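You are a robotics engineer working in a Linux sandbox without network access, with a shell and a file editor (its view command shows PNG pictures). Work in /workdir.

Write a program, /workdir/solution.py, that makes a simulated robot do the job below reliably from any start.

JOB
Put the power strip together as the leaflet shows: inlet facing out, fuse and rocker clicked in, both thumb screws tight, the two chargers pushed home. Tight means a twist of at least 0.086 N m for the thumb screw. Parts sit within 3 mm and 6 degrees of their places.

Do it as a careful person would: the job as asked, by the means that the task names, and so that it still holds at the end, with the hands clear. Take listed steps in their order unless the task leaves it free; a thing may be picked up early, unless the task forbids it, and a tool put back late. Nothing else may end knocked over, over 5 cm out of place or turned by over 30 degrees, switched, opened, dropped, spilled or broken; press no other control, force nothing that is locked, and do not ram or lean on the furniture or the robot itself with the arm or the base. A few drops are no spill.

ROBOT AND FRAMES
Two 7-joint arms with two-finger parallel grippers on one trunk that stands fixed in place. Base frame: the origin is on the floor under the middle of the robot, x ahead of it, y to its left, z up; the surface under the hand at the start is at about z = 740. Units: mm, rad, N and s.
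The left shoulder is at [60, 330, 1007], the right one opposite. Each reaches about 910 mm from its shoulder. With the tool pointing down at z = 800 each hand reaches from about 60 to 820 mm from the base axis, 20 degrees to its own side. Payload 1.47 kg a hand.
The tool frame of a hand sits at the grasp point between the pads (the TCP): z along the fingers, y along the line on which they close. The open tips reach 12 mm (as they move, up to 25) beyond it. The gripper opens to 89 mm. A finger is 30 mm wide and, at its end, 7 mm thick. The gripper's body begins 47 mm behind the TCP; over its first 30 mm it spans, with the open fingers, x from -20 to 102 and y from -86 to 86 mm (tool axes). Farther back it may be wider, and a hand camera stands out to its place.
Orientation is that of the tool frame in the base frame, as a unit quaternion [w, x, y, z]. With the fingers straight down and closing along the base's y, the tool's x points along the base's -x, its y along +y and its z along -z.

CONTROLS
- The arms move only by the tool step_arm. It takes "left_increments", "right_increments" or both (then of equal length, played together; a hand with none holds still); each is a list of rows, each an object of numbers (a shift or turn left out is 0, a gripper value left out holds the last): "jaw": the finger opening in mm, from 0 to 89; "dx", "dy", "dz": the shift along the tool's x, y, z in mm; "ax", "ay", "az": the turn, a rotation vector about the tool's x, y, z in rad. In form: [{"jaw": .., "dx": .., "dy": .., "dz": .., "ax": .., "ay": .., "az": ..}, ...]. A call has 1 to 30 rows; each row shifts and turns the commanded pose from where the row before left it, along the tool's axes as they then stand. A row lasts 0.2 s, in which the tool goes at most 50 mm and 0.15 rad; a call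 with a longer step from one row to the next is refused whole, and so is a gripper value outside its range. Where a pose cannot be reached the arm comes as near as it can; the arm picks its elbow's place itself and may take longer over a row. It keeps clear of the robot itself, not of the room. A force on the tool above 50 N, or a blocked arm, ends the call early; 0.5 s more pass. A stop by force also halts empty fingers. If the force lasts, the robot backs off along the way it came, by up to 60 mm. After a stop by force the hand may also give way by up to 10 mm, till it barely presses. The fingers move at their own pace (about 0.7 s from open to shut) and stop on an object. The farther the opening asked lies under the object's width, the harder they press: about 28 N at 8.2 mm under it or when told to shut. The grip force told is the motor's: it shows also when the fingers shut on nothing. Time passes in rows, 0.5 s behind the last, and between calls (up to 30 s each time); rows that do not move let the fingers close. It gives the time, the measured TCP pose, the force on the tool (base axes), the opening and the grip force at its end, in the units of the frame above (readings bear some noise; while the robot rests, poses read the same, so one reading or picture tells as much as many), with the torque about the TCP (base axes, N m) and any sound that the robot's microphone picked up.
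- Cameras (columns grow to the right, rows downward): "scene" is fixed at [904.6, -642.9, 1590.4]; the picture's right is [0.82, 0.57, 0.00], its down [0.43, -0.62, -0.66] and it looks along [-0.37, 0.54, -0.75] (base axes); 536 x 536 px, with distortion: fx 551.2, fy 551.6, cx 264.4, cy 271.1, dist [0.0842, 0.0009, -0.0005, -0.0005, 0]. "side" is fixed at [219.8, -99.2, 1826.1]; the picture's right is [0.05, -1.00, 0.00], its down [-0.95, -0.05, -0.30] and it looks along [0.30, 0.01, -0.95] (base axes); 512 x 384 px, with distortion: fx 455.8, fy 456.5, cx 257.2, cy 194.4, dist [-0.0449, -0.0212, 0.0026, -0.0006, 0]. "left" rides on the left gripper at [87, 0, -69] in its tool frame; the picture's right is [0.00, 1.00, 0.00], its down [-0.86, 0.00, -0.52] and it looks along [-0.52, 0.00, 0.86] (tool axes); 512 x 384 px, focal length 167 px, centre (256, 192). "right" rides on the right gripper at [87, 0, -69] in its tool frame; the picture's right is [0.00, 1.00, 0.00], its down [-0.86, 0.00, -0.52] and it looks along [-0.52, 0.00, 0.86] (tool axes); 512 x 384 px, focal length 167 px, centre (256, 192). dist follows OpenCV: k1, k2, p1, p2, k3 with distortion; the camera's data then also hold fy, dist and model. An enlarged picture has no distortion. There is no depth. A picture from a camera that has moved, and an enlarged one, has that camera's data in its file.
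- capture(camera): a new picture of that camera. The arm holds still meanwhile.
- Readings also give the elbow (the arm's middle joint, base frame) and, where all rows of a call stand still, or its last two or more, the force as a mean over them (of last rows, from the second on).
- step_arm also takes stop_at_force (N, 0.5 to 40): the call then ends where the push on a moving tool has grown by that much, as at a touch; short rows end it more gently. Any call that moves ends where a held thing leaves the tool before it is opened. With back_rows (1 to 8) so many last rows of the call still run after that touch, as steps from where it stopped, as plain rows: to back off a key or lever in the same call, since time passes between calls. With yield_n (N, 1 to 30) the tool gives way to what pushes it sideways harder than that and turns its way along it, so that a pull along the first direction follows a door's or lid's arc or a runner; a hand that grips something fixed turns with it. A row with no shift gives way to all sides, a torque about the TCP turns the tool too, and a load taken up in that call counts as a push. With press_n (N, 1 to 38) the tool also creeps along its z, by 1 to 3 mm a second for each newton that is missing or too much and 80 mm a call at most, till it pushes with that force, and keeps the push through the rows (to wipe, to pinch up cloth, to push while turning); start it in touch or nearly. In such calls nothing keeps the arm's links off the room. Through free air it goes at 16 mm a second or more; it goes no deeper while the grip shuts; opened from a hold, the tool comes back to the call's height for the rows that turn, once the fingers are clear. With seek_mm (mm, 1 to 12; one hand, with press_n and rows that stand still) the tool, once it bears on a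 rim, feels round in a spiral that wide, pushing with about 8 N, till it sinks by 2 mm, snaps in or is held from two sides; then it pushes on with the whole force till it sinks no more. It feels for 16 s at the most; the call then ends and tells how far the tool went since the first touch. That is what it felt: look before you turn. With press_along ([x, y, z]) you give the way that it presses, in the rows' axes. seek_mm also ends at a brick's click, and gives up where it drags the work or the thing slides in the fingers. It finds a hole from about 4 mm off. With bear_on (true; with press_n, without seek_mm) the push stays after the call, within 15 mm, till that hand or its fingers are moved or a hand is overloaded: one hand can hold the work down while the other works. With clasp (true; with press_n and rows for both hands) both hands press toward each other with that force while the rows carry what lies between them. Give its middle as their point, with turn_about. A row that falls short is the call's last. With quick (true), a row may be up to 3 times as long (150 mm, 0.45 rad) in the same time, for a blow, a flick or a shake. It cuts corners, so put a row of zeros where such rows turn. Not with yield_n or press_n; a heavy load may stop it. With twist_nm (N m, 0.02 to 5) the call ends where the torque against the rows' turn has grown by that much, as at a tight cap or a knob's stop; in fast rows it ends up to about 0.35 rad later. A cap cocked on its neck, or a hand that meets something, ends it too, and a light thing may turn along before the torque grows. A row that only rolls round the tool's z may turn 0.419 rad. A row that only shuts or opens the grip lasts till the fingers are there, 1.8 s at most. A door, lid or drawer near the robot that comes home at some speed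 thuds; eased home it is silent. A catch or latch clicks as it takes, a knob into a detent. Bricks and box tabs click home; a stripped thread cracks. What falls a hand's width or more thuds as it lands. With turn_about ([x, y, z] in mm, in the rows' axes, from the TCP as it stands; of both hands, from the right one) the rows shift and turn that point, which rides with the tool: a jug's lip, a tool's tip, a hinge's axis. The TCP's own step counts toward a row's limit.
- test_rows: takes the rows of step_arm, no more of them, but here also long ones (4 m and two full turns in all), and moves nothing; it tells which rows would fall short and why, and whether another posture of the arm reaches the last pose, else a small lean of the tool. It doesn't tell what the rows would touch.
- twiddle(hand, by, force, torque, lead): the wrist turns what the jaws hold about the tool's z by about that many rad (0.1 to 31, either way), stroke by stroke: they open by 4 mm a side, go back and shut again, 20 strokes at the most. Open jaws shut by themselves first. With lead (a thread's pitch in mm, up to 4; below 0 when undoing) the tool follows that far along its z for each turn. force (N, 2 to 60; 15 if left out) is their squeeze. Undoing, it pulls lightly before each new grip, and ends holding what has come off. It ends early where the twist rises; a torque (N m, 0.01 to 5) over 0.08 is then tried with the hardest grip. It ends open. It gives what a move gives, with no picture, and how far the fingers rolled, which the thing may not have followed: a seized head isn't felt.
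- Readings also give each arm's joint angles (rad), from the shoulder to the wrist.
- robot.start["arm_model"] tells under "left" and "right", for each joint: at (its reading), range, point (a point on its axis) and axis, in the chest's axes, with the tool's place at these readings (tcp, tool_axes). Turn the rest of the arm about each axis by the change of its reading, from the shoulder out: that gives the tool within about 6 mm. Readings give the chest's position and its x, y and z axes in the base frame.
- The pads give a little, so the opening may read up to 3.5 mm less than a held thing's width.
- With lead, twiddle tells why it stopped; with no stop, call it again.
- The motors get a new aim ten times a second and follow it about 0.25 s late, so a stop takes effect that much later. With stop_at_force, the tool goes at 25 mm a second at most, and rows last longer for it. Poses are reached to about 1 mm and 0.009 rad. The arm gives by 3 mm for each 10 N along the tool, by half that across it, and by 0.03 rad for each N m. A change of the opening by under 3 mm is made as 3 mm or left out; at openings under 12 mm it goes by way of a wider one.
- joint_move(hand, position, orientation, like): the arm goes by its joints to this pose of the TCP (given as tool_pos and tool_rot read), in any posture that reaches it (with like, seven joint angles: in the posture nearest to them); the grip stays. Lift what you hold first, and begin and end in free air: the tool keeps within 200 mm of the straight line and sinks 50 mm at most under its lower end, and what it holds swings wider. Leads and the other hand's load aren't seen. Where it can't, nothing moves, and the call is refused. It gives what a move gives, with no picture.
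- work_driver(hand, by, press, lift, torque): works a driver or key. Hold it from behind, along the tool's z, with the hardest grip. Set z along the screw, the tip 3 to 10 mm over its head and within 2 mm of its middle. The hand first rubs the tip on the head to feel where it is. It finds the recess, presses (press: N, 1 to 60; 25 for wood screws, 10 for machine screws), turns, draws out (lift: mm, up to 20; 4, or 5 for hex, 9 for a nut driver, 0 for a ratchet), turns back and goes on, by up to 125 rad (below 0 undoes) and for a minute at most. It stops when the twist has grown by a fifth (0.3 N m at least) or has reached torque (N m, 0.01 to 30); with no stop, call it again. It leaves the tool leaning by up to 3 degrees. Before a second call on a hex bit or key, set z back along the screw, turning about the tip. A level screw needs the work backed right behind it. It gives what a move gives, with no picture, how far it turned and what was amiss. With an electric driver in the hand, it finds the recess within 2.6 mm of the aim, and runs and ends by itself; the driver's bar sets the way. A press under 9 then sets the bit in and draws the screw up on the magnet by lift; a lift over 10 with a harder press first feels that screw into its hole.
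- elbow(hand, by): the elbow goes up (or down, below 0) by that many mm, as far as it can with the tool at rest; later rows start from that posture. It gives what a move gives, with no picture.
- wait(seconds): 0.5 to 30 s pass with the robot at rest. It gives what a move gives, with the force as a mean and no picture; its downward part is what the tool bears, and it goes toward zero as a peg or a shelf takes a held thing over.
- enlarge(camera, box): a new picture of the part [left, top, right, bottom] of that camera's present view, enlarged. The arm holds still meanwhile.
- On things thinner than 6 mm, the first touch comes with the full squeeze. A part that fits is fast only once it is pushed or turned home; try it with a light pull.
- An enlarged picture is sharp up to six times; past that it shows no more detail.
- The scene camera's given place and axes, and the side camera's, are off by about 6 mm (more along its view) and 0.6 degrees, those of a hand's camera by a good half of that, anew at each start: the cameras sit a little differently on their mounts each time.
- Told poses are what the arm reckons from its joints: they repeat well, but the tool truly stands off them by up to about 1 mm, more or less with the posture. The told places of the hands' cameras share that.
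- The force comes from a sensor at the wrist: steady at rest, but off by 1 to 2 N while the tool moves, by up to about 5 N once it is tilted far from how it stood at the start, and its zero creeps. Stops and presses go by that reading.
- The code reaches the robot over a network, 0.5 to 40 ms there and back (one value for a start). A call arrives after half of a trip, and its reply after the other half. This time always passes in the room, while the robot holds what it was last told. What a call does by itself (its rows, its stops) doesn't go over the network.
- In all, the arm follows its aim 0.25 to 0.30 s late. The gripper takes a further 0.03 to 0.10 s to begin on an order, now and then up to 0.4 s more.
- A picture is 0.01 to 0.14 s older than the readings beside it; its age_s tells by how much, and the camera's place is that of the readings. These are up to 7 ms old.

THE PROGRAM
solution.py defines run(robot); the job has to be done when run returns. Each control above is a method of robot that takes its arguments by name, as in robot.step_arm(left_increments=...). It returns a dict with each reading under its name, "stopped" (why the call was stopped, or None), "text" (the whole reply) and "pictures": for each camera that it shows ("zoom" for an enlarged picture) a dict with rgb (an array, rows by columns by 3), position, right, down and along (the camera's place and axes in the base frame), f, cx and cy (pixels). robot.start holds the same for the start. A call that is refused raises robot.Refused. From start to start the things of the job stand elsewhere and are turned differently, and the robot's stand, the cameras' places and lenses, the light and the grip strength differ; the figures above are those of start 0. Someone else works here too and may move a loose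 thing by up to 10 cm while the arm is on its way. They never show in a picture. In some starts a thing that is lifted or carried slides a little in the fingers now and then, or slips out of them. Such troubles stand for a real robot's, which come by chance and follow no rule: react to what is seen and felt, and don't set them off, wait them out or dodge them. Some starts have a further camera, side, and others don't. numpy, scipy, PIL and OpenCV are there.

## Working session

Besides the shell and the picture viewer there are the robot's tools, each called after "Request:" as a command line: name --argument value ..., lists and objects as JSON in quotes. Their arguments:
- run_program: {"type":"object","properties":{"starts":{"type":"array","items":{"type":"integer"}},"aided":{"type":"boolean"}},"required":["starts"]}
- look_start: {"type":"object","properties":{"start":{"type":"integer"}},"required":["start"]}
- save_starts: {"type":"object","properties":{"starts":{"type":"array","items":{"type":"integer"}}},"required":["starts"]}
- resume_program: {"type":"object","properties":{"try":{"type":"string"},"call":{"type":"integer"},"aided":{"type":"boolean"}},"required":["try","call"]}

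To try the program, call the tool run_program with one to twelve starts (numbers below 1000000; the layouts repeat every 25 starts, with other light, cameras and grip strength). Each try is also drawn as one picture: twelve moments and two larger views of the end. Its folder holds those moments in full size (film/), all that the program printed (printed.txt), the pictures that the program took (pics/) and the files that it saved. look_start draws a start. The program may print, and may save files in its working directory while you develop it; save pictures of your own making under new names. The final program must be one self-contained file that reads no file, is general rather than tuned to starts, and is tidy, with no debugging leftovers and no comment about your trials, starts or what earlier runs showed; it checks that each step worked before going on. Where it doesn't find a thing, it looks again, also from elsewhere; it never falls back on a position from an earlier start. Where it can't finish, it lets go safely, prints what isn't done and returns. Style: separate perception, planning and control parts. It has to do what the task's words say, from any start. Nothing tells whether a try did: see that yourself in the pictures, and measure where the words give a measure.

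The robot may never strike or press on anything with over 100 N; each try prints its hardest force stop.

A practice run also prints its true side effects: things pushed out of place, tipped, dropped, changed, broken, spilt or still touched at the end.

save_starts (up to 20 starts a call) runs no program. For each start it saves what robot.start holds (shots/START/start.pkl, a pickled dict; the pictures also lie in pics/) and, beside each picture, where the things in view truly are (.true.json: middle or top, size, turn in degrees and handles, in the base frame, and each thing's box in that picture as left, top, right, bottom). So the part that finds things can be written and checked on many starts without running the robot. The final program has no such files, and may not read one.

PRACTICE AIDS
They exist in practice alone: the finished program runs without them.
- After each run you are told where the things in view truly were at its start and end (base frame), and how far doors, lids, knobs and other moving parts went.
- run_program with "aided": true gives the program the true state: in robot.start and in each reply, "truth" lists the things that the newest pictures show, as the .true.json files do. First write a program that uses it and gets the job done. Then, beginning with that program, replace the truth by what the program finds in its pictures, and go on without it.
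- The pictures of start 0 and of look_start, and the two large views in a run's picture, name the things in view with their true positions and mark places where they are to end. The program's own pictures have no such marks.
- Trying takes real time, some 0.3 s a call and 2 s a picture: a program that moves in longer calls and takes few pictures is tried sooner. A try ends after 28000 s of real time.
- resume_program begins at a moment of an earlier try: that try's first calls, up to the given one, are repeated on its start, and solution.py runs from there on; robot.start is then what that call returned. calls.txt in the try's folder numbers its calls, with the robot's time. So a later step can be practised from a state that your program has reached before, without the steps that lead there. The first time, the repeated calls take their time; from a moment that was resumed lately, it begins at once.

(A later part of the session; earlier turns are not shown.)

```bash
cd /workdir && cat src/40_scene.py src/45_gauge.py
```

```text
FIXTURES = (BASE, RACK, CRADLE, LEAFLET)
COUNTS = {BASE: 1, RACK: 1, COVER: 1, CUP: 4, GREEN_CHARGER: 1, YELLOW_CHARGER: 1, SWITCH: 1, RAIL: 2, BAR: 1, INLET: 1,
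          ROCKER: 1, CRADLE: 1, SCREW: 2, FUSE: 1}
DULL = ("white", "grey", "black")
POSSIBLE, LIKELY, GOOD, CERTAIN = 0.18, 0.36, 0.52, 0.68
LYING_FLAT = covariance_of((5, 5, 0.4), (0.1, 0.1, 6))
LEANING = covariance_of((4, 4, 0.4), 3)
LYING_ANYHOW = covariance_of(4, 5)


@dataclass(eq=False)
class Thing:
    kind: Kind
    pose: np.ndarray
    score: float = 1.0
    seat: Seat = None
    attempts: int = 0           # how often it was pressed or turned without coming home
    disturbed: bool = False     # whether it may have come to lie anyhow, which one picture can't measure
    studied: bool = False       # whether it has been measured from several sides

    @property
    def seated(self):
        return self.seat is not None

    @property
    def position(self):
        return self.pose[:3, 3]

    @property
    def points(self):
        return carry(self.pose, self.kind.shape.points)

    @property
    def loose(self):
        return not self.seated and self.kind not in FIXTURES

    @property
    def sure(self):
        return self.seated or self.score > (GOOD if self.studied else CERTAIN)

    def encloses(self, points):
        return within(carry(inverse(self.pose), points), self.kind.shape.low - 1, self.kind.shape.high + 1).all(-1)

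    def distance_to(self, point):
        return self.kind.shape.gap_to(carry(inverse(self.pose), point)[None], 999)


@dataclass
class Held:
    """A thing between the fingers, and its pose in the tool's axes."""
    thing: Thing
    pose: np.ndarray


def resting(kind, rotation, place, level):
    """The pose in which a thing so turned lies on a level."""
    return frame(rotation, (*place[:2], level - (kind.shape.points @ rotation[2]).min()))


def nearest_rest(kind, rotation):
    ups = np.array([rotation @ twin[:3, :3] @ up for up in kind.rests for twin in kind.twins])
    return turn(aligning(ups[ups[:, 2].argmax()], Z)) @ rotation


def attitudes(kind, pose):
    """Poses that a thing seen roughly so may truly have: turned anyhow, though a long thing keeps its heading."""
    if kind.long:
        rotations = [turn((heading(pose[:3, 0]) + flip) * Z) @ turn(pitch * DEG * Y) @ turn(roll * DEG * X)
                     for flip in (0, np.pi)[::kind.symmetry] for pitch in range(-21, 22, 3) for roll in range(0, 360, 18)]
    else:
        rotations = [*(turn(yaw * DEG * Z) @ turn(aligning(up, Z)) for up in (*kind.rests, Z) for yaw in range(0, 360, 15)),
                     *Rotation.random(150 + 1500 // len(kind.twins), 0).as_matrix()]
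    return [frame(rotation, pose[:3, 3]) for rotation in rotations]


def footprints(kind, up, points):
    """The rotations and places in which a thing, with this side up, covers most of the points on the table."""
    cell, laid = max(2.0, kind.shape.radius / 40), turn(aligning(up, Z))
    coloured = np.vstack([corners_of(s) for s in kind.shape.solids if s.colour == kind.colour]) @ laid.T
    middle, size = (coloured.max(0) + coloured.min(0)) / 2, np.ptp(coloured, axis=0)
    half_turn = kind.reversible or (kind.symmetry > 1 and abs(up[2]) == 1)
    found = []
    for yaw in spread(0, np.pi if half_turn else 2 * np.pi, min(5 / kind.shape.radius, 0.26)):
        local = points[:, :2] @ turn(yaw * Z)[:2, :2] / cell
        origin = local.min(0) - 2
        cells = np.int32(np.rint(local - origin))
        counts = np.zeros(cells.max(0) + 3, np.float32)
        np.add.at(counts, tuple(cells.T), 1)
        counts = cv2.boxFilter(counts, -1, np.int32(size[1::-1] / cell / 2 + 0.5) * 2 + 1, normalize=False,
                               borderType=cv2.BORDER_CONSTANT)
        best = np.argwhere(counts > 0.97 * counts.max())
        best = best[length(best - best.mean(0)).argmin()]
        found.append((counts.max(), turn(yaw * Z) @ laid, turn(yaw * Z) @ (np.r_[(best + origin) * cell, 0] - middle)))
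    most = max(count for count, _, _ in found)
    return [(rotation, place) for count, rotation, place in sorted(found, key=lambda f: -f[0]) if count > 0.72 * most]


def longest_border(points, most):
    """The straight piece, facing the robot and so long at most, that has the most points: its axes, and those in them."""
    best = np.eye(3), points[:0]
    for axes in (turn(yaw * DEG * Z) for yaw in range(-40, 41)):
        local = points @ axes
        for ahead in np.unique(np.rint(local[:, 0] / 4) * 4):
            line = local[np.abs(local[:, 0] - ahead) < 5]
            if len(line) > len(best[1]):
                pieces = within(line[:, 1] - line[:, 1:2], -1, most)
                best = max(best, (axes, line[pieces[pieces.sum(1).argmax()]]), key=lambda piece: len(piece[1]))
    return best


class Scene:
    """What is known of the table and the things on it."""

    def __init__(self):
        self.things = []
        self.table_low, self.table_high = np.full(2, np.inf), np.full(2, -np.inf)
        self.white_borders = np.empty((0, 3))
        self.last_places = {}       # where a thing of each kind was last lost from sight
        self.setbacks = []          # poses of the tool at which something went wrong

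    def of_kind(self, kind):
        return [thing for thing in self.things if thing.kind is kind]

    def spare(self, kind):
        return [thing for thing in self.of_kind(kind) if thing.loose]

    def strays(self):
        """The things that lie loose on the strip."""
        to_base = inverse(self.of_kind(BASE)[0].pose)
        return [thing for thing in self.things
                if thing.loose and (np.abs(carry(to_base, thing.points)) < COVER.shape.high - 2)[:, :2].all(1).any()]

    def missing(self):
        return [kind for kind, count in COUNTS.items() if len(self.of_kind(kind)) < count]

    def ground(self, points):
        """The height of the table, or of what is fixed on it, under each point. Rims don't count."""
        heights = np.full(len(points), float(TABLE))
        for thing in self.things:
            if not thing.loose and thing.kind is not LEAFLET:
                shape, local = thing.kind.shape, carry(inverse(thing.pose), points)
                over = (np.abs(local[:, None, :2] - shape.middles[:, :2]) < shape.halves[:, :2] - 3).all(2)
                tops = thing.position[2] + shape.middles[:, 2] + shape.halves[:, 2]
                heights = np.maximum(heights, (over * tops).max(1))
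        return heights

    def close_up(self, camera, points, margin, without=()):
        """A picture of the points, told what else may stand before them."""
        picture = camera.picture_of(points, margin)
        middle = np.mean(points, 0)
        picture.obstacles += [(thing.kind.shape, thing.pose, -1.0) for thing in self.things
                              if thing not in without and thing.kind is not LEAFLET and thing.distance_to(middle) < 99]
        return picture

    def learn_table(self, picture):
        """Widens the table's known bounds by the largest patch of its colour."""
        mask = cv2.morphologyEx(np.uint8(picture.mask("table")), cv2.MORPH_OPEN, np.ones((7, 7)))
        contours = cv2.findContours(mask, cv2.RETR_EXTERNAL, cv2.CHAIN_APPROX_NONE)[0]
        if contours:
            border = picture.on_level(max(contours, key=cv2.contourArea)[:, 0], TABLE)[:, :2]
            low, high = np.percentile(border, (2, 98), axis=0)
            self.table_low, self.table_high = np.minimum(self.table_low, low), np.maximum(self.table_high, high)

    def unexplained(self, picture, kind):
        """The pixels of a kind's colour that neither the hand nor a known thing accounts for."""
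        hand, hand_pose, _ = picture.obstacles[0]
        fingers = [solid for solid in hand.solids if solid.high[1] > -40]
        mask = picture.mask(kind.colour) & ~picture.silhouette(fingers, hand_pose, 1)
        for thing in self.things:
            doubtful = thing.kind is kind and not thing.sure
            covered = thing.kind is BASE and kind is COVER and COVER in self.last_places
            if not (doubtful or covered) and (thing.kind is not LEAFLET or self.of_kind(COVER)):
                solids = [s for s in thing.kind.shape.solids
                          if s.colour == kind.colour or thing.kind is LEAFLET or (thing.loose and kind.colour in DULL)]
                mask &= ~picture.silhouette(solids, thing.pose, 2)
        return cv2.morphologyEx(np.uint8(mask), cv2.MORPH_OPEN, np.ones((3, 3)))

    def likeliest_blob(self, picture, kind, tried):
        """The pixels of the patch on the table that comes nearest to such a thing in size."""
        mask = self.unexplained(picture, kind) * ~tried
        labels = cv2.connectedComponents(cv2.dilate(mask, np.ones((5, 5))))[1]
        pixels, labels, blobs = np.c_[columns, rows], labels[rows, columns], []
        usual = min((kind.shape.faces[2] == kind.colour).sum() * kind.shape.spacing ** 2,
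                    np.prod(np.sort(kind.shape.high - kind.shape.low)[1:]))
        for label in np.flatnonzero(np.bincount(labels) > 20):
            blob = pixels[labels == label]
            middle = picture.on_level(blob.mean(0), TABLE + 10)
            size = len(blob) / picture.scale_at(middle) ** 2 / usual
            if within(size, 0.15, 7) and within(middle[:2], self.table_low - 15, self.table_high + 15).all():
                blobs.append((abs(np.log(size)), blob))
        return min(blobs, key=lambda item: item[0], default=(0, None))[1]

    def refit(self, picture, kind, pose):
        """Fits a thing near a pose, on whatever lies under it: flat, unless the picture shows that it isn't."""
        def grounded(place, rotation):
            slope, result = (picture.eye - place) / (picture.eye[2] - place[2]), frame(rotation, place)
            for stage in range(1 if kind in FIXTURES else 3):
                points = carry(result, kind.shape.points)
                result = shifted(result, ((self.ground(points) if stage else TABLE) - points[:, 2]).max() * slope)
            return result

        shape, starts = kind.shape, (pose, grounded(pose[:3, 3], pose[:3, :3]))
        slid = [shifted(start, way * along * pose[:3, 0])
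                for start in starts for way in (1, -1) for along in np.arange(18, shape.high[0] / 2, 18)]
        free = plainest(0.06, *(best_fit(picture, shape, poses, 9, LYING_ANYHOW) for poses in (starts, slid) if poses))
        place, rotation = free.pose[:3, 3], free.pose[:3, :3]
        flat, leaning = (fit(picture, shape, start, Estimate(start, covariance)) for start, covariance in (
            (grounded(place, nearest_rest(kind, rotation)), LYING_FLAT), (grounded(place, rotation), LEANING)))
        alone = all(other.gap_to(carry(inverse(at) @ flat.pose, shape.points), 4) > 3
                    for other, at, _ in picture.obstacles)
        return flat if kind in FIXTURES else plainest(0.02 + 1 / shape.radius + 0.1 * alone, flat, leaning, free)

    def identify(self, camera, picture, kind, blob):
        """Looks closely at a patch and fits the thing to it, in each way that it may lie."""
        best, close = None, None
        level = TABLE if kind in FIXTURES else self.ground(picture.on_level([blob.mean(0)], TABLE + 10))[0]
        doubtful = [thing for thing in self.of_kind(kind) if not thing.sure]
        for up in kind.rests:
            heights = kind.shape.faces[0] @ up
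            points = picture.on_level(blob[some_of(len(blob), 1500)], level + np.median(heights) - heights.min())
            poses = [resting(kind, rotation, place, level) for rotation, place in footprints(kind, up, points)]
            close = close or self.close_up(camera, carry(poses[0], kind.shape.corners), 14, doubtful)
            estimate = best_fit(close, kind.shape, poses, 8 + kind.shape.radius / 12, LYING_ANYHOW, keep=4)
            best = estimate if best is None or estimate.score > best.score + 0.04 else best
            if best.score > CERTAIN + 0.1:
                break
        return self.refit(close, kind, best.pose) if best.score > 0.6 * LIKELY else best

    def add(self, kind, estimate):
        """Keeps the likeliest of a kind, and of things in one place."""
        new = Thing(kind, estimate.pose, estimate.score * estimate.seen ** 0.3)
        rivals = [thing for thing in self.things if not thing.seated and thing.loose == new.loose
                  and (thing.encloses(new.position) or new.encloses(thing.position))]
        same = next((rival for rival in rivals if rival.kind is kind), new)
        if len(set(self.of_kind(kind)) - set(rivals)) == COUNTS[kind]:
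            rivals.append(min(self.of_kind(kind), key=lambda thing: thing.score + thing.seated))
        if all(rival.score < new.score and not rival.seated for rival in rivals):
            same.pose, same.score = new.pose, new.score
            same.disturbed, same.studied = same.disturbed or same.studied or kind in self.last_places, False
            self.things = [thing for thing in self.things if thing not in rivals] + [same]

    def follow(self, camera, thing):
        """Measures a thing anew. Tells whether it is "seen", "hidden" or "gone"."""
        if not camera.faces(thing.position):
            return "hidden"
        picture = self.close_up(camera, carry(thing.pose, thing.kind.shape.corners), 12, [thing])
        if picture.outline(thing.kind.shape, thing.pose, 200)[3] < 0.5:
            return "hidden"
        estimate = (best_fit(picture, thing.kind.shape, [thing.pose], 6, LYING_FLAT) if thing.studied
                    else self.refit(picture, thing.kind, thing.pose))
        if not estimate.plausible or max(estimate.score, 0.7 * estimate.edges) < 0.55 * thing.score:
            return "gone"
        thing.pose, thing.score = estimate.pose, estimate.score
        return "seen"

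    def study(self, pictures, thing):
        """Measures a thing that may lie anyhow by pictures from several sides. Drops it if they don't bear it out."""
        kind, shape = thing.kind, thing.kind.shape
        starts = [thing.pose, *search_views(pictures, shape, attitudes(kind, thing.pose), 30)]
        best = max((fit_views(pictures, shape, start) for start in starts), key=lambda estimate: estimate.score)
        thing.pose, thing.score, thing.studied = best.pose, best.score, True
        flat = resting(kind, nearest_rest(kind, best.pose[:3, :3]), thing.position, self.ground(thing.points).max())
        if length(carry(flat, shape.points) - thing.points).max() < 3.5:
            thing.pose = flat
        if not best.plausible:
            self.things.remove(thing)

    def forget(self, thing):
        self.things.remove(thing)
        self.last_places[thing.kind] = thing.position

    def scan(self, camera):
        """Looks over the camera's view for what is missing or in doubt, and measures anew what lies loose there."""
        picture, known = camera.panorama(), [thing for thing in self.things if thing.loose]
        self.learn_table(picture)
        for kind, count in COUNTS.items():
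            for thing in self.of_kind(kind):
                if (thing in known and length(thing.position[:2] - picture.eye[:2]) < 220
                        and self.follow(camera, thing) == "gone"):
                    self.forget(thing)
            tried = np.zeros(picture.rgb.shape[:2], bool)
            enough = POSSIBLE if kind in self.last_places and kind.colour not in DULL else LIKELY
            for _ in range(count + 3):
                sure = sum(thing.sure for thing in self.of_kind(kind))
                blob = self.likeliest_blob(picture, kind, tried) if sure < count else None
                if blob is None:
                    break
                estimate = self.identify(camera, picture, kind, blob)
                covered = picture.silhouette(kind.shape.solids, estimate.pose, 2.5)
                tried |= covered
                if estimate.score < 0.6 * LIKELY or covered[blob[:, 1], blob[:, 0]].mean() < 0.15:
                    tried[blob[:, 1], blob[:, 0]] = True
                if estimate.score > enough and estimate.seen > 0.45:
                    self.add(kind, estimate)
        self.find_leaflet(picture)

    def find_leaflet(self, picture):
        """Its foot is the longest straight border, facing the robot, between the table and a large white patch.

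        While only a part of that has been seen, it is taken to go on at either end."""
        self.things = [thing for thing in self.things if thing.kind is not LEAFLET]
        white = cv2.morphologyEx(self.unexplained(picture, LEAFLET), cv2.MORPH_CLOSE, np.ones((9, 9)))
        white = cv2.morphologyEx(white, cv2.MORPH_OPEN, np.ones((25, 25)))
        rows, columns = np.nonzero(cv2.dilate(white, np.ones((9, 9))) * picture.mask("table"))
        self.white_borders = points = np.unique(np.vstack(
            [self.white_borders, np.rint(picture.on_level(np.c_[columns, rows], TABLE) / 4) * 4]), axis=0)
        points = points[within(points[:, :2], self.table_low + (250, 60), self.table_high - (0, 60)).all(1)]
        for thing in self.of_kind(COVER):
            points = points[(np.abs(carry(inverse(thing.pose), points)) > COVER.shape.high + 12)[:, :2].any(1)]
        half_width = LEAFLET.shape.high[1]
        axes, foot = longest_border(points, 2 * half_width + 10)
        if len(foot) > 40:
            for middle in {round(foot[:, 1].min() + half_width, -1), round(foot[:, 1].max() - half_width, -1)}:
                place = axes @ (foot[:, 0].mean(), middle, TABLE)
                self.things.append(Thing(LEAFLET, frame(axes @ turn(LEAFLET_LEAN * Y), place)))
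@dataclass
class Misfit:
    """How far a part is off its seat: along the strip, across it, upward at its higher end, and by what angle."""
    seat: Seat
    along: float
    across: float
    high: float
    angle: float

    def entered(self):
        return (np.hypot(self.along, self.across) < 2.8 and self.high < self.seat.standoff + 2.8
                and self.angle < 12 * DEG)

    def home(self):
        return np.hypot(self.along, self.across) < 2.6 and self.high < 2.3 and self.angle < 5 * DEG


def nearest_twin(kind, pose, like):
    return max(pose @ kind.twins, key=lambda twin: (twin[:3, :3] * like[:3, :3]).sum())


def expected_pose(scene, seat):
    return scene.of_kind(BASE)[0].pose @ seat.pose


def misfit_of(scene, thing, seat):
    home = expected_pose(scene, seat)
    twin = nearest_twin(thing.kind, home, thing.pose)
    shift, angles = np.split(offset(thing.pose, twin), 2)
    along, across, high = shift @ turn(heading(home[:3, 0]) * Z)
    return Misfit(seat, along, across, high + abs(thing.pose[2, 0] - twin[2, 0]) * thing.kind.shape.high[0],
                  length(np.cross(angles, home[:3, 2]) if thing.kind.symmetry == ROUND else angles))


def locate_seat(scene, camera, seat, held=None, margin=60):
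    """Measures where a seat is, by the base around it or, once that is on, by the cover, which hides its own seat."""
    base = scene.of_kind(BASE)[0]
    if seat is COVER_SEAT:
        return base.pose @ seat.pose
    guide = next((thing for thing in scene.things if thing.seat is COVER_SEAT), base)
    on_base = np.eye(4) if guide is base else COVER_SEAT.pose
    picture = scene.close_up(camera, carry(base.pose @ seat.pose, seat.kind.shape.corners), margin,
                             [guide, held and held.thing])
    if held:
        picture.obstacles.append((held.thing.kind.shape, picture.tool @ held.pose, 1.0))
    level = resting(BASE, turn(heading(base.pose[:3, 0]) * Z), base.position, TABLE) @ on_base
    estimate = best_fit(picture, guide.kind.shape, [level], 3, covariance_of((1.5, 1.5, 0.4), (0.1, 0.1, 0.25)))
    if estimate.edges > 0.4:
        base.pose = estimate.pose @ inverse(on_base)
        for thing in scene.things:
            thing.pose = base.pose @ thing.seat.pose if thing.seated else thing.pose
    return base.pose @ seat.pose


def fit_in_seat(picture, seat, home, last_pose):
    """Fits a part as down in its seat, if maybe tipped over, as standing straight but higher, and as lying anyhow."""
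    shape, raised = seat.kind.shape, [shifted(home, up * Z) for up in np.arange(0, seat.standoff + 8, 2)]
    down = best_fit(picture, shape, [home], 1, covariance_of((0.7, 0.7, 0.1), (0.1, 0.1, 2)))
    if seat.kind in (BAR, RAIL):
        tipped = [swung(raised[1], way * roll * DEG * home[:3, 0], carry(raised[1], (shape.low[2] + 1.5) * Z))
                  for way in (1, -1) for roll in (30, 50, 70, 90)]
        down = plainest(0.03, down, best_fit(picture, shape, tipped, 2, covariance_of(0.7, 2.5), keep=4))
    return plainest(0.06, down, best_fit(picture, shape, raised, 0.3, covariance_of((0.3, 0.3, 1), (0.1, 0.1, 2))),
                    best_fit(picture, shape, [*raised, last_pose], 1.5, covariance_of(0.7, 2.5), keep=4))


def inspect_seat(scene, camera, thing, seat):
    """Measures how a part lies in its seat. Gives None if it isn't made out there."""
    if not camera.faces(thing.position):
        return None
    home = locate_seat(scene, camera, seat, margin=18 if seat.finish == "clip" else 60)
    picture = scene.close_up(camera, carry(home, seat.kind.shape.corners), 14, [thing])
    estimate = fit_in_seat(picture, seat, nearest_twin(seat.kind, home, thing.pose), thing.pose)
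    if not estimate.plausible or estimate.seen < 0.25:
        return None
    thing.pose, thing.score = estimate.pose, estimate.score
    return misfit_of(scene, thing, seat)


def fit_held(picture, shape, pose):
    """Fits a part between the fingers: as it is thought to sit, or slid and turned, a large part by more."""
    def turned(angles, sag=0):
        return [shifted(swung(pose, way * angle * DEG * axes[:, 1], tips), sag * down)
                for angle in angles for way in (1, -1) if angle or way > 0]

    axes, tips = picture.tool[:3, :3], carry(picture.tool, 18 * Z)
    down, both = axes[2, 1] * axes[:, 1] - Z, np.kron(np.eye(2), axes)
    firm, loose = (both @ covariance_of(*doubts) @ both.T
                   for doubts in (((0.6, 0.5, 0.2), (0.5, 0.15, 0.7)), ((1, 0.5, 1), (1, 2, 0.7))))
    slides = [turned((0, 2, 5, 10, 16, 24))]
    if shape.radius > 30:
        slides.append(turned((0, 5, 10, 16, 24), 15) + turned(range(32, 90, 8)))
    return plainest(0.06, best_fit(picture, shape, [pose], 1.5, firm, axes.T[:2]),
                    *(best_fit(picture, shape, poses, 8, loose, axes.T[::2]) for poses in slides))


def measure_held(camera, held):
    """Measures how a part sits between the fingers. Tells whether it is seen there."""
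    shape = held.thing.kind.shape
    picture = camera.picture_of(carry(camera.arm.pose @ held.pose, shape.corners), 8)
    estimate = fit_held(picture, shape, picture.tool @ held.pose)
    seen = estimate.edges > 0.45 and estimate.colour > 0.15
    if seen:
        held.pose = inverse(picture.tool) @ estimate.pose
    return seen
```

```bash
cd /workdir && ls runs/026_start1447 | head -20; sed -n 105,146p runs/026_start1447/log.txt | cut -c1-200; echo; sed -n 232,272p runs/026_start1453/log.txt | cut -c1-200
```

```text
calls.txt
f0057_rescan.jpg
f0059_rescan.jpg
f0071_rescan.jpg
f0088_rescan.jpg
f0090_rescan.jpg
f0091_rescan.jpg
f0092_rescan.jpg
f0093_rescan.jpg
f0099_rescan.jpg
f0106_rescan.jpg
f0107_rescan.jpg
f0108_rescan.jpg
f0110_rescan.jpg
f0119_rescan.jpg
f0120_rescan.jpg
f0121_rescan.jpg
f0129_follow.jpg
f0135_held.jpg
f0138_held.jpg
  TRUE copper earth bar [ 537. -170.  824.  -90.    1.]
  fit#138 held earth bar e0.93 c0.82 seen0.81 d [-0.03 -0.02 -0.02] [-0.03  0.03 -0.01] at [ 536.14 -170.43  823.97] 0.93/0.94/0.83
  #139 t125.8 step l n1 j  [ 536.  -180.1  848.5] F [ 0.  -0.2 -0.6] w 13.9 28.3 
LETGO 0 [ -0.02 -10.04  -0.09]
  #140 t127.0 step l n2 j27.9  [ 536.1 -180.1  848.8] F [ 0.1 -0.1 -0.3] w 28.1 0.2 
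  #141 t128.3 step l n3 j0.0  [ 536.1 -180.1  848.8] F [ 0.  -0.1 -0.3] w 0.0 22.4 
>> earth bar: let go on purpose
  FORGET earth bar [ 535. -180.  824.] assemble
  #142 t129.7 step l n4 j  [ 535.7 -179.8  878.3] F [ 0.2  0.  -0.4] w 0.0 22.0 
  #143 t131.3 step l n5 j  [ 536.  -180.1  923.2] F [ 0.1 -0.2 -0.6] w 0.0 22.4 
  #144 t133.7 step l n5 j89.0  [ 536.1 -180.3  923.4] F [ 0.1 -0.1 -0.2] w 88.8 0.0 
  #145 t136.3 join l n0 j  [ 572.1  258.2 1071.7] F [ 0.  -0.1  0.1] w 88.8 0.1 dq 0.02
  #146 t138.9 join l n0 j  [ 290.9  469.7 1019.7] F [-0.1  0.3 -0.1] w 88.8 0.0 dq 0.01
  #147 t140.7 join r n0 j  [ 462.2 -179.6  986.5] F [-0.1 -0.2  0.1] w 88.8 0.1 dq 0.01
  TRUE copper earth bar [ 523. -178.  765.  -89.   27.]
  fit#152 rescan cover e0.94 c0.94 seen0.73 d [-0.48  0.96  0.11] [ 0.05 -0.1   0.  ] at [ 670.31 -129.13  757.33] 
  fit#153 rescan socket cup e0.92 c0.99 seen1.00 d [-0.6   0.86 -0.25] [ 0.    0.04 -0.28] at [ 406.32 -352.29  757.94] 
  fit#154 rescan yellow charger e0.80 c0.96 seen1.00 d [-0.79  0.62 -0.04] [-0.   -0.04 -0.35] at [401.64 -66.   757.78] 
  fit#155 rescan switch block e0.95 c0.90 seen1.00 d [-0.11  0.68  0.07] [-0.04 -0.03  0.07] at [ 387.31 -281.77  759.11] 
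  ident#156 earth bar e0.82 c1.00 seen1.00 s0.82 [ 528. -178.  764.] [-0.02  0.13  0.99]
  fit#157 rescan thumb screw e0.57 c0.88 seen1.00 d [-1.2   0.81 -0.09] [-0.    0.   -0.06] at [ 606.3  -161.86  748.86] 
  ident#158 thumb screw e0.84 c0.81 seen1.00 s0.72 [343.  42. 749.] [ 1. -0.  0.]
  ident#159 thumb screw e0.65 c0.91 seen1.00 s0.61 [ 606. -162.  749.] [1. 0. 0.]
  ident#160 thumb screw e0.34 c0.66 seen0.79 s0.25 [551.  -3. 762.] [ 1.  0. -0.]
  ident#161 thumb screw e0.25 c0.79 seen0.92 s0.21 [ 551. -273.  762.] [ 1.  0. -0.]
  ident#162 thumb screw e0.24 c0.63 seen0.83 s0.17 [ 331. -391.  748.] [1.   0.   0.02]
  fit#163 rescan fuse e0.67 c1.00 seen1.00 d [-0.53  0.61 -0.01] [ 0.   -0.    0.53] at [ 437.64 -240.95  743.14] 
  ident#164 fuse e0.74 c1.00 seen1.00 s0.74 [ 438. -241.  743.] [ 1. -0.  0.]
  #165 t149.7 join r n0 j  [ 527.9 -176.1  878.1] F [ 0.  -0.3  0.4] w 88.8 0.0 dq 0.03
  #167 t152.5 join r n0 j  [ 530.6 -178.4  878.3] F [-0.1 -0.3  0.3] w 88.8 0.0 dq 0.02
  #169 t155.4 join r n0 j  [ 527.9 -181.   877.6] F [ 0.8 -0.7  0.1] w 88.8 0.1 dq 0.04
  fit#166 study earth bar e0.88 c0.97 seen1.00 d [  1.31   0.13 -13.06] [ -2.03 159.54  -3.95] at [ 529.67 -178.1   750.97] 
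  fit#168 study earth bar e0.74 c0.74 seen0.70 d [  1.31   0.13 -13.06] [ -2.03 159.54  -3.95] at [ 529.67 -178.1   750.97] 
  fit#170 study earth bar e0.93 c0.95 seen1.00 d [  1.31   0.13 -13.06] [ -2.03 159.54  -3.95] at [ 529.67 -178.1   750.97] 
  STUDIED earth bar s0.80 kept True [ 529.67 -178.1   750.97] 91 167 9s
== state 0b call 170 cpu 88
STEP 0 earth bar
 plan earth bar [ 529.67 -178.1   750.97] 0.5s None
  FORGET earth bar [ 530. -178.  751.] bring
>> earth bar: no grip on the earth bar was found
  #171 t166.1 step r n5 j  [ 527.9 -180.6  923.5] F [ 0.  -0.3  0.6] w 88.8 0.0 
  #172 t168.8 join r n0 j  [ 453.5 -181.3  987.2] F [ 0.2 -0.4  0.3] w 88.8 0.1 dq 0.02

  TRUE brass contact rail [ 424. -119.  824.   90.    0.]
  fit#233 held rail e0.67 c0.86 seen0.88 d [ 0.44 -0.09  0.31] [ 0.24 -0.01 -0.17] at [ 424.16 -119.15  823.83] 0.67/0.68/0.65
  #234 t274.4 step l n1 j  [ 426.8 -100.   850.7] F [ 0.1  0.  -0.1] w 9.2 27.1 
LETGO 2 [ 0.9  -3.61 -0.05]
  #235 t275.6 step l n2 j23.2  [ 426.8 -100.   850.7] F [0.2 0.1 0.4] w 22.7 0.1 
  #236 t276.7 step l n2 j0.0  [ 426.8 -100.   850.7] F [0.2 0.1 0.2] w 0.0 22.6 
>> rail: let go on purpose
  FORGET rail [ 425. -123.  824.] assemble
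  #237 t278.0 step l n4 j  [426.8 -99.7 880.2] F [0.3 0.  0.4] w 0.0 22.5 
  #238 t279.7 step l n5 j  [ 426.5 -100.   926.2] F [0.3 0.1 0.3] w 0.0 22.6 
  #239 t281.9 step l n5 j89.0  [ 426.5 -100.   926.2] F [0.2 0.4 0.4] w 88.8 0.0 
  #240 t284.0 join l n0 j  [ 476.1  259.3 1023.9] F [0.5 0.2 0.4] w 88.8 0.1 dq 0.11
  #241 t285.9 join l n0 j  [ 289.5  469.8 1020.5] F [0.3 0.2 0.5] w 88.8 0.0 dq 0.01
  #242 t288.0 join r n0 j  [353.2 -99.2 986.7] F [ 0.3 -0.6  0.4] w 88.8 0.2 dq 0.01
  TRUE brass contact rail [ 441. -121.  762.   90.   85.]
  fit#247 rescan cover e0.90 c0.93 seen0.94 d [-0.84  0.2   0.05] [ 0.04 -0.   -0.02] at [ 547.51 -139.98  756.4 ] 
  fit#248 rescan socket cup e0.90 c0.79 seen1.00 d [ 0.   -0.14 -0.  ] [-0.   -0.02  0.08] at [ 460.12 -295.84  757.89] 
  ident#249 yellow charger e0.47 c0.41 seen0.85 s0.26 [430. -63. 760.] [ 0.99  0.07 -0.12]
  ident#250 yellow charger e0.35 c0.44 seen1.00 s0.20 [ 442. -182.  770.] [-0.03  1.    0.02]
  fit#251 rescan switch block e0.92 c0.96 seen1.00 d [-0.03 -0.13 -0.03] [-0.02  0.02 -0.14] at [330.26  50.56 758.96] 
  ident#252 rail e0.83 c1.00 seen0.97 s0.83 [ 440. -121.  760.] [-0.  1.  0.]
  fit#253 rescan inlet e0.91 c0.85 seen1.00 d [-0.04 -0.1   0.01] [ 0. -0. -0.] at [ 310.2  -245.53  752.37] 
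  fit#254 rescan rocker e0.81 c1.00 seen1.00 d [ 0.04 -0.12 -0.01] [-0.   -0.   -1.38] at [ 282.26 -126.29  747.94] 
  fit#255 rescan fuse e0.58 c1.00 seen1.00 d [-0.05 -0.11  0.03] [ 0.   -0.    0.09] at [ 349.65 -170.32  743.16] 
  ident#256 fuse e0.41 c0.73 seen0.56 s0.33 [ 223. -303.  748.] [ 0.95  0.01 -0.32]
  ident#257 fuse e0.61 c1.00 seen1.00 s0.61 [ 350. -170.  743.] [ 1. -0. -0.]
  ident#258 fuse e0.29 c0.59 seen0.38 s0.20 [458.  82. 750.] [1.   0.   0.01]
  #259 t296.7 join r n0 j  [ 439.7 -119.2  873.8] F [ 0.2 -0.6  0.1] w 88.8 0.0 dq 0.13
  #261 t299.5 join r n0 j  [ 442.7 -121.2  873.4] F [ 0.4 -0.6  0. ] w 88.8 0.1 dq 0.03
  #263 t302.3 join r n0 j  [ 439.6 -122.9  873.6] F [ 0.3 -0.4  0.4] w 88.8 0.1 dq 0.05
  fit#260 study rail e0.74 c0.91 seen1.00 d [ 0.52 -0.47  2.88] [-0.21 -6.07  0.  ] at [ 440.71 -121.42  762.95] 
  fit#262 study rail e0.72 c0.93 seen0.97 d [ 0.52 -0.47  2.88] [-0.21 -6.07  0.  ] at [ 440.71 -121.42  762.95] 
  fit#264 study rail e0.77 c0.92 seen1.00 d [ 0.52 -0.47  2.88] [-0.21 -6.07  0.  ] at [ 440.71 -121.42  762.95] 
  STUDIED rail s0.70 kept True [ 440.71 -121.42  762.95] 90 84 14s
== state 2b call 264 cpu 145
STEP 2 rail
 plan rail [ 440.71 -121.42  762.95] 5.5s None
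  FORGET rail [ 441. -121.  763.] bring
>> rail: no grip on the rail was found
  #265 t320.5 step r n5 j  [ 439.2 -123.2  919.2] F [ 0.1 -0.6  0.2] w 88.8 0.1 
  #266 t323.0 join r n0 j  [ 366.5 -123.4  987. ] F [ 0.3 -0.3  0.5] w 88.8 0.1 dq 0.02
```

```bash
cd /workdir && cat dev/pic.py; python3 dev/pic.py '026*1447' 3 0.8 f166 f168 f170 && cp v/a.png v/b.png && python3 dev/pic.py '026*1453' 3 0.8 f260 f262 f264 && python3 -c "
import cv2,numpy as np
a=cv2.imread('v/b.png');b=cv2.imread('v/a.png');w=min(a.shape[1],b.shape[1]);cv2.imwrite('v/a.png',np.vstack([a[:,:w],b[:,:w]]))"
```

```text
#!/usr/bin/env python3
# dev/pic.py RUNGLOB cols scale call...   (call 'pN' = panorama from N..N+3) -> v/a.png
import glob,cv2,numpy as np,sys
R=glob.glob(f'/workdir/runs/{sys.argv[1]}*')[0];cols,sc=int(sys.argv[2]),float(sys.argv[3])
ns=[int(l.split()[0]) for l in open(R+'/calls.txt') if 'enlarge' in l];fs=sorted(glob.glob(R+'/pics/*_zoom.png'),key=lambda f:int(f.split('/')[-1][:-9]));F=dict(zip(ns[-len(fs):],fs));L=[]
for a in sys.argv[4:]:
    if a[0]=='p': n=int(a[1:]);t=[cv2.imread(F[n+k]) for k in range(4)];im=np.vstack([np.hstack(t[:2]),np.hstack(t[2:])])
    elif a[0]=='f': im=cv2.imread(glob.glob(f'{R}/f{int(a[1:]):04d}_*')[0])
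    else: im=cv2.imread(F[int(a)])
    im=cv2.resize(im,(int(512*sc),int(384*sc)),interpolation=cv2.INTER_AREA);cv2.putText(im,a,(3,im.shape[0]-5),0,.5,(255,255,0),1);L.append(im)
while len(L)%cols:L.append(np.zeros_like(L[0]))
cv2.imwrite('/workdir/v/a.png',np.vstack([np.hstack(L[i:i+cols]) for i in range(0,len(L),cols)]))
```

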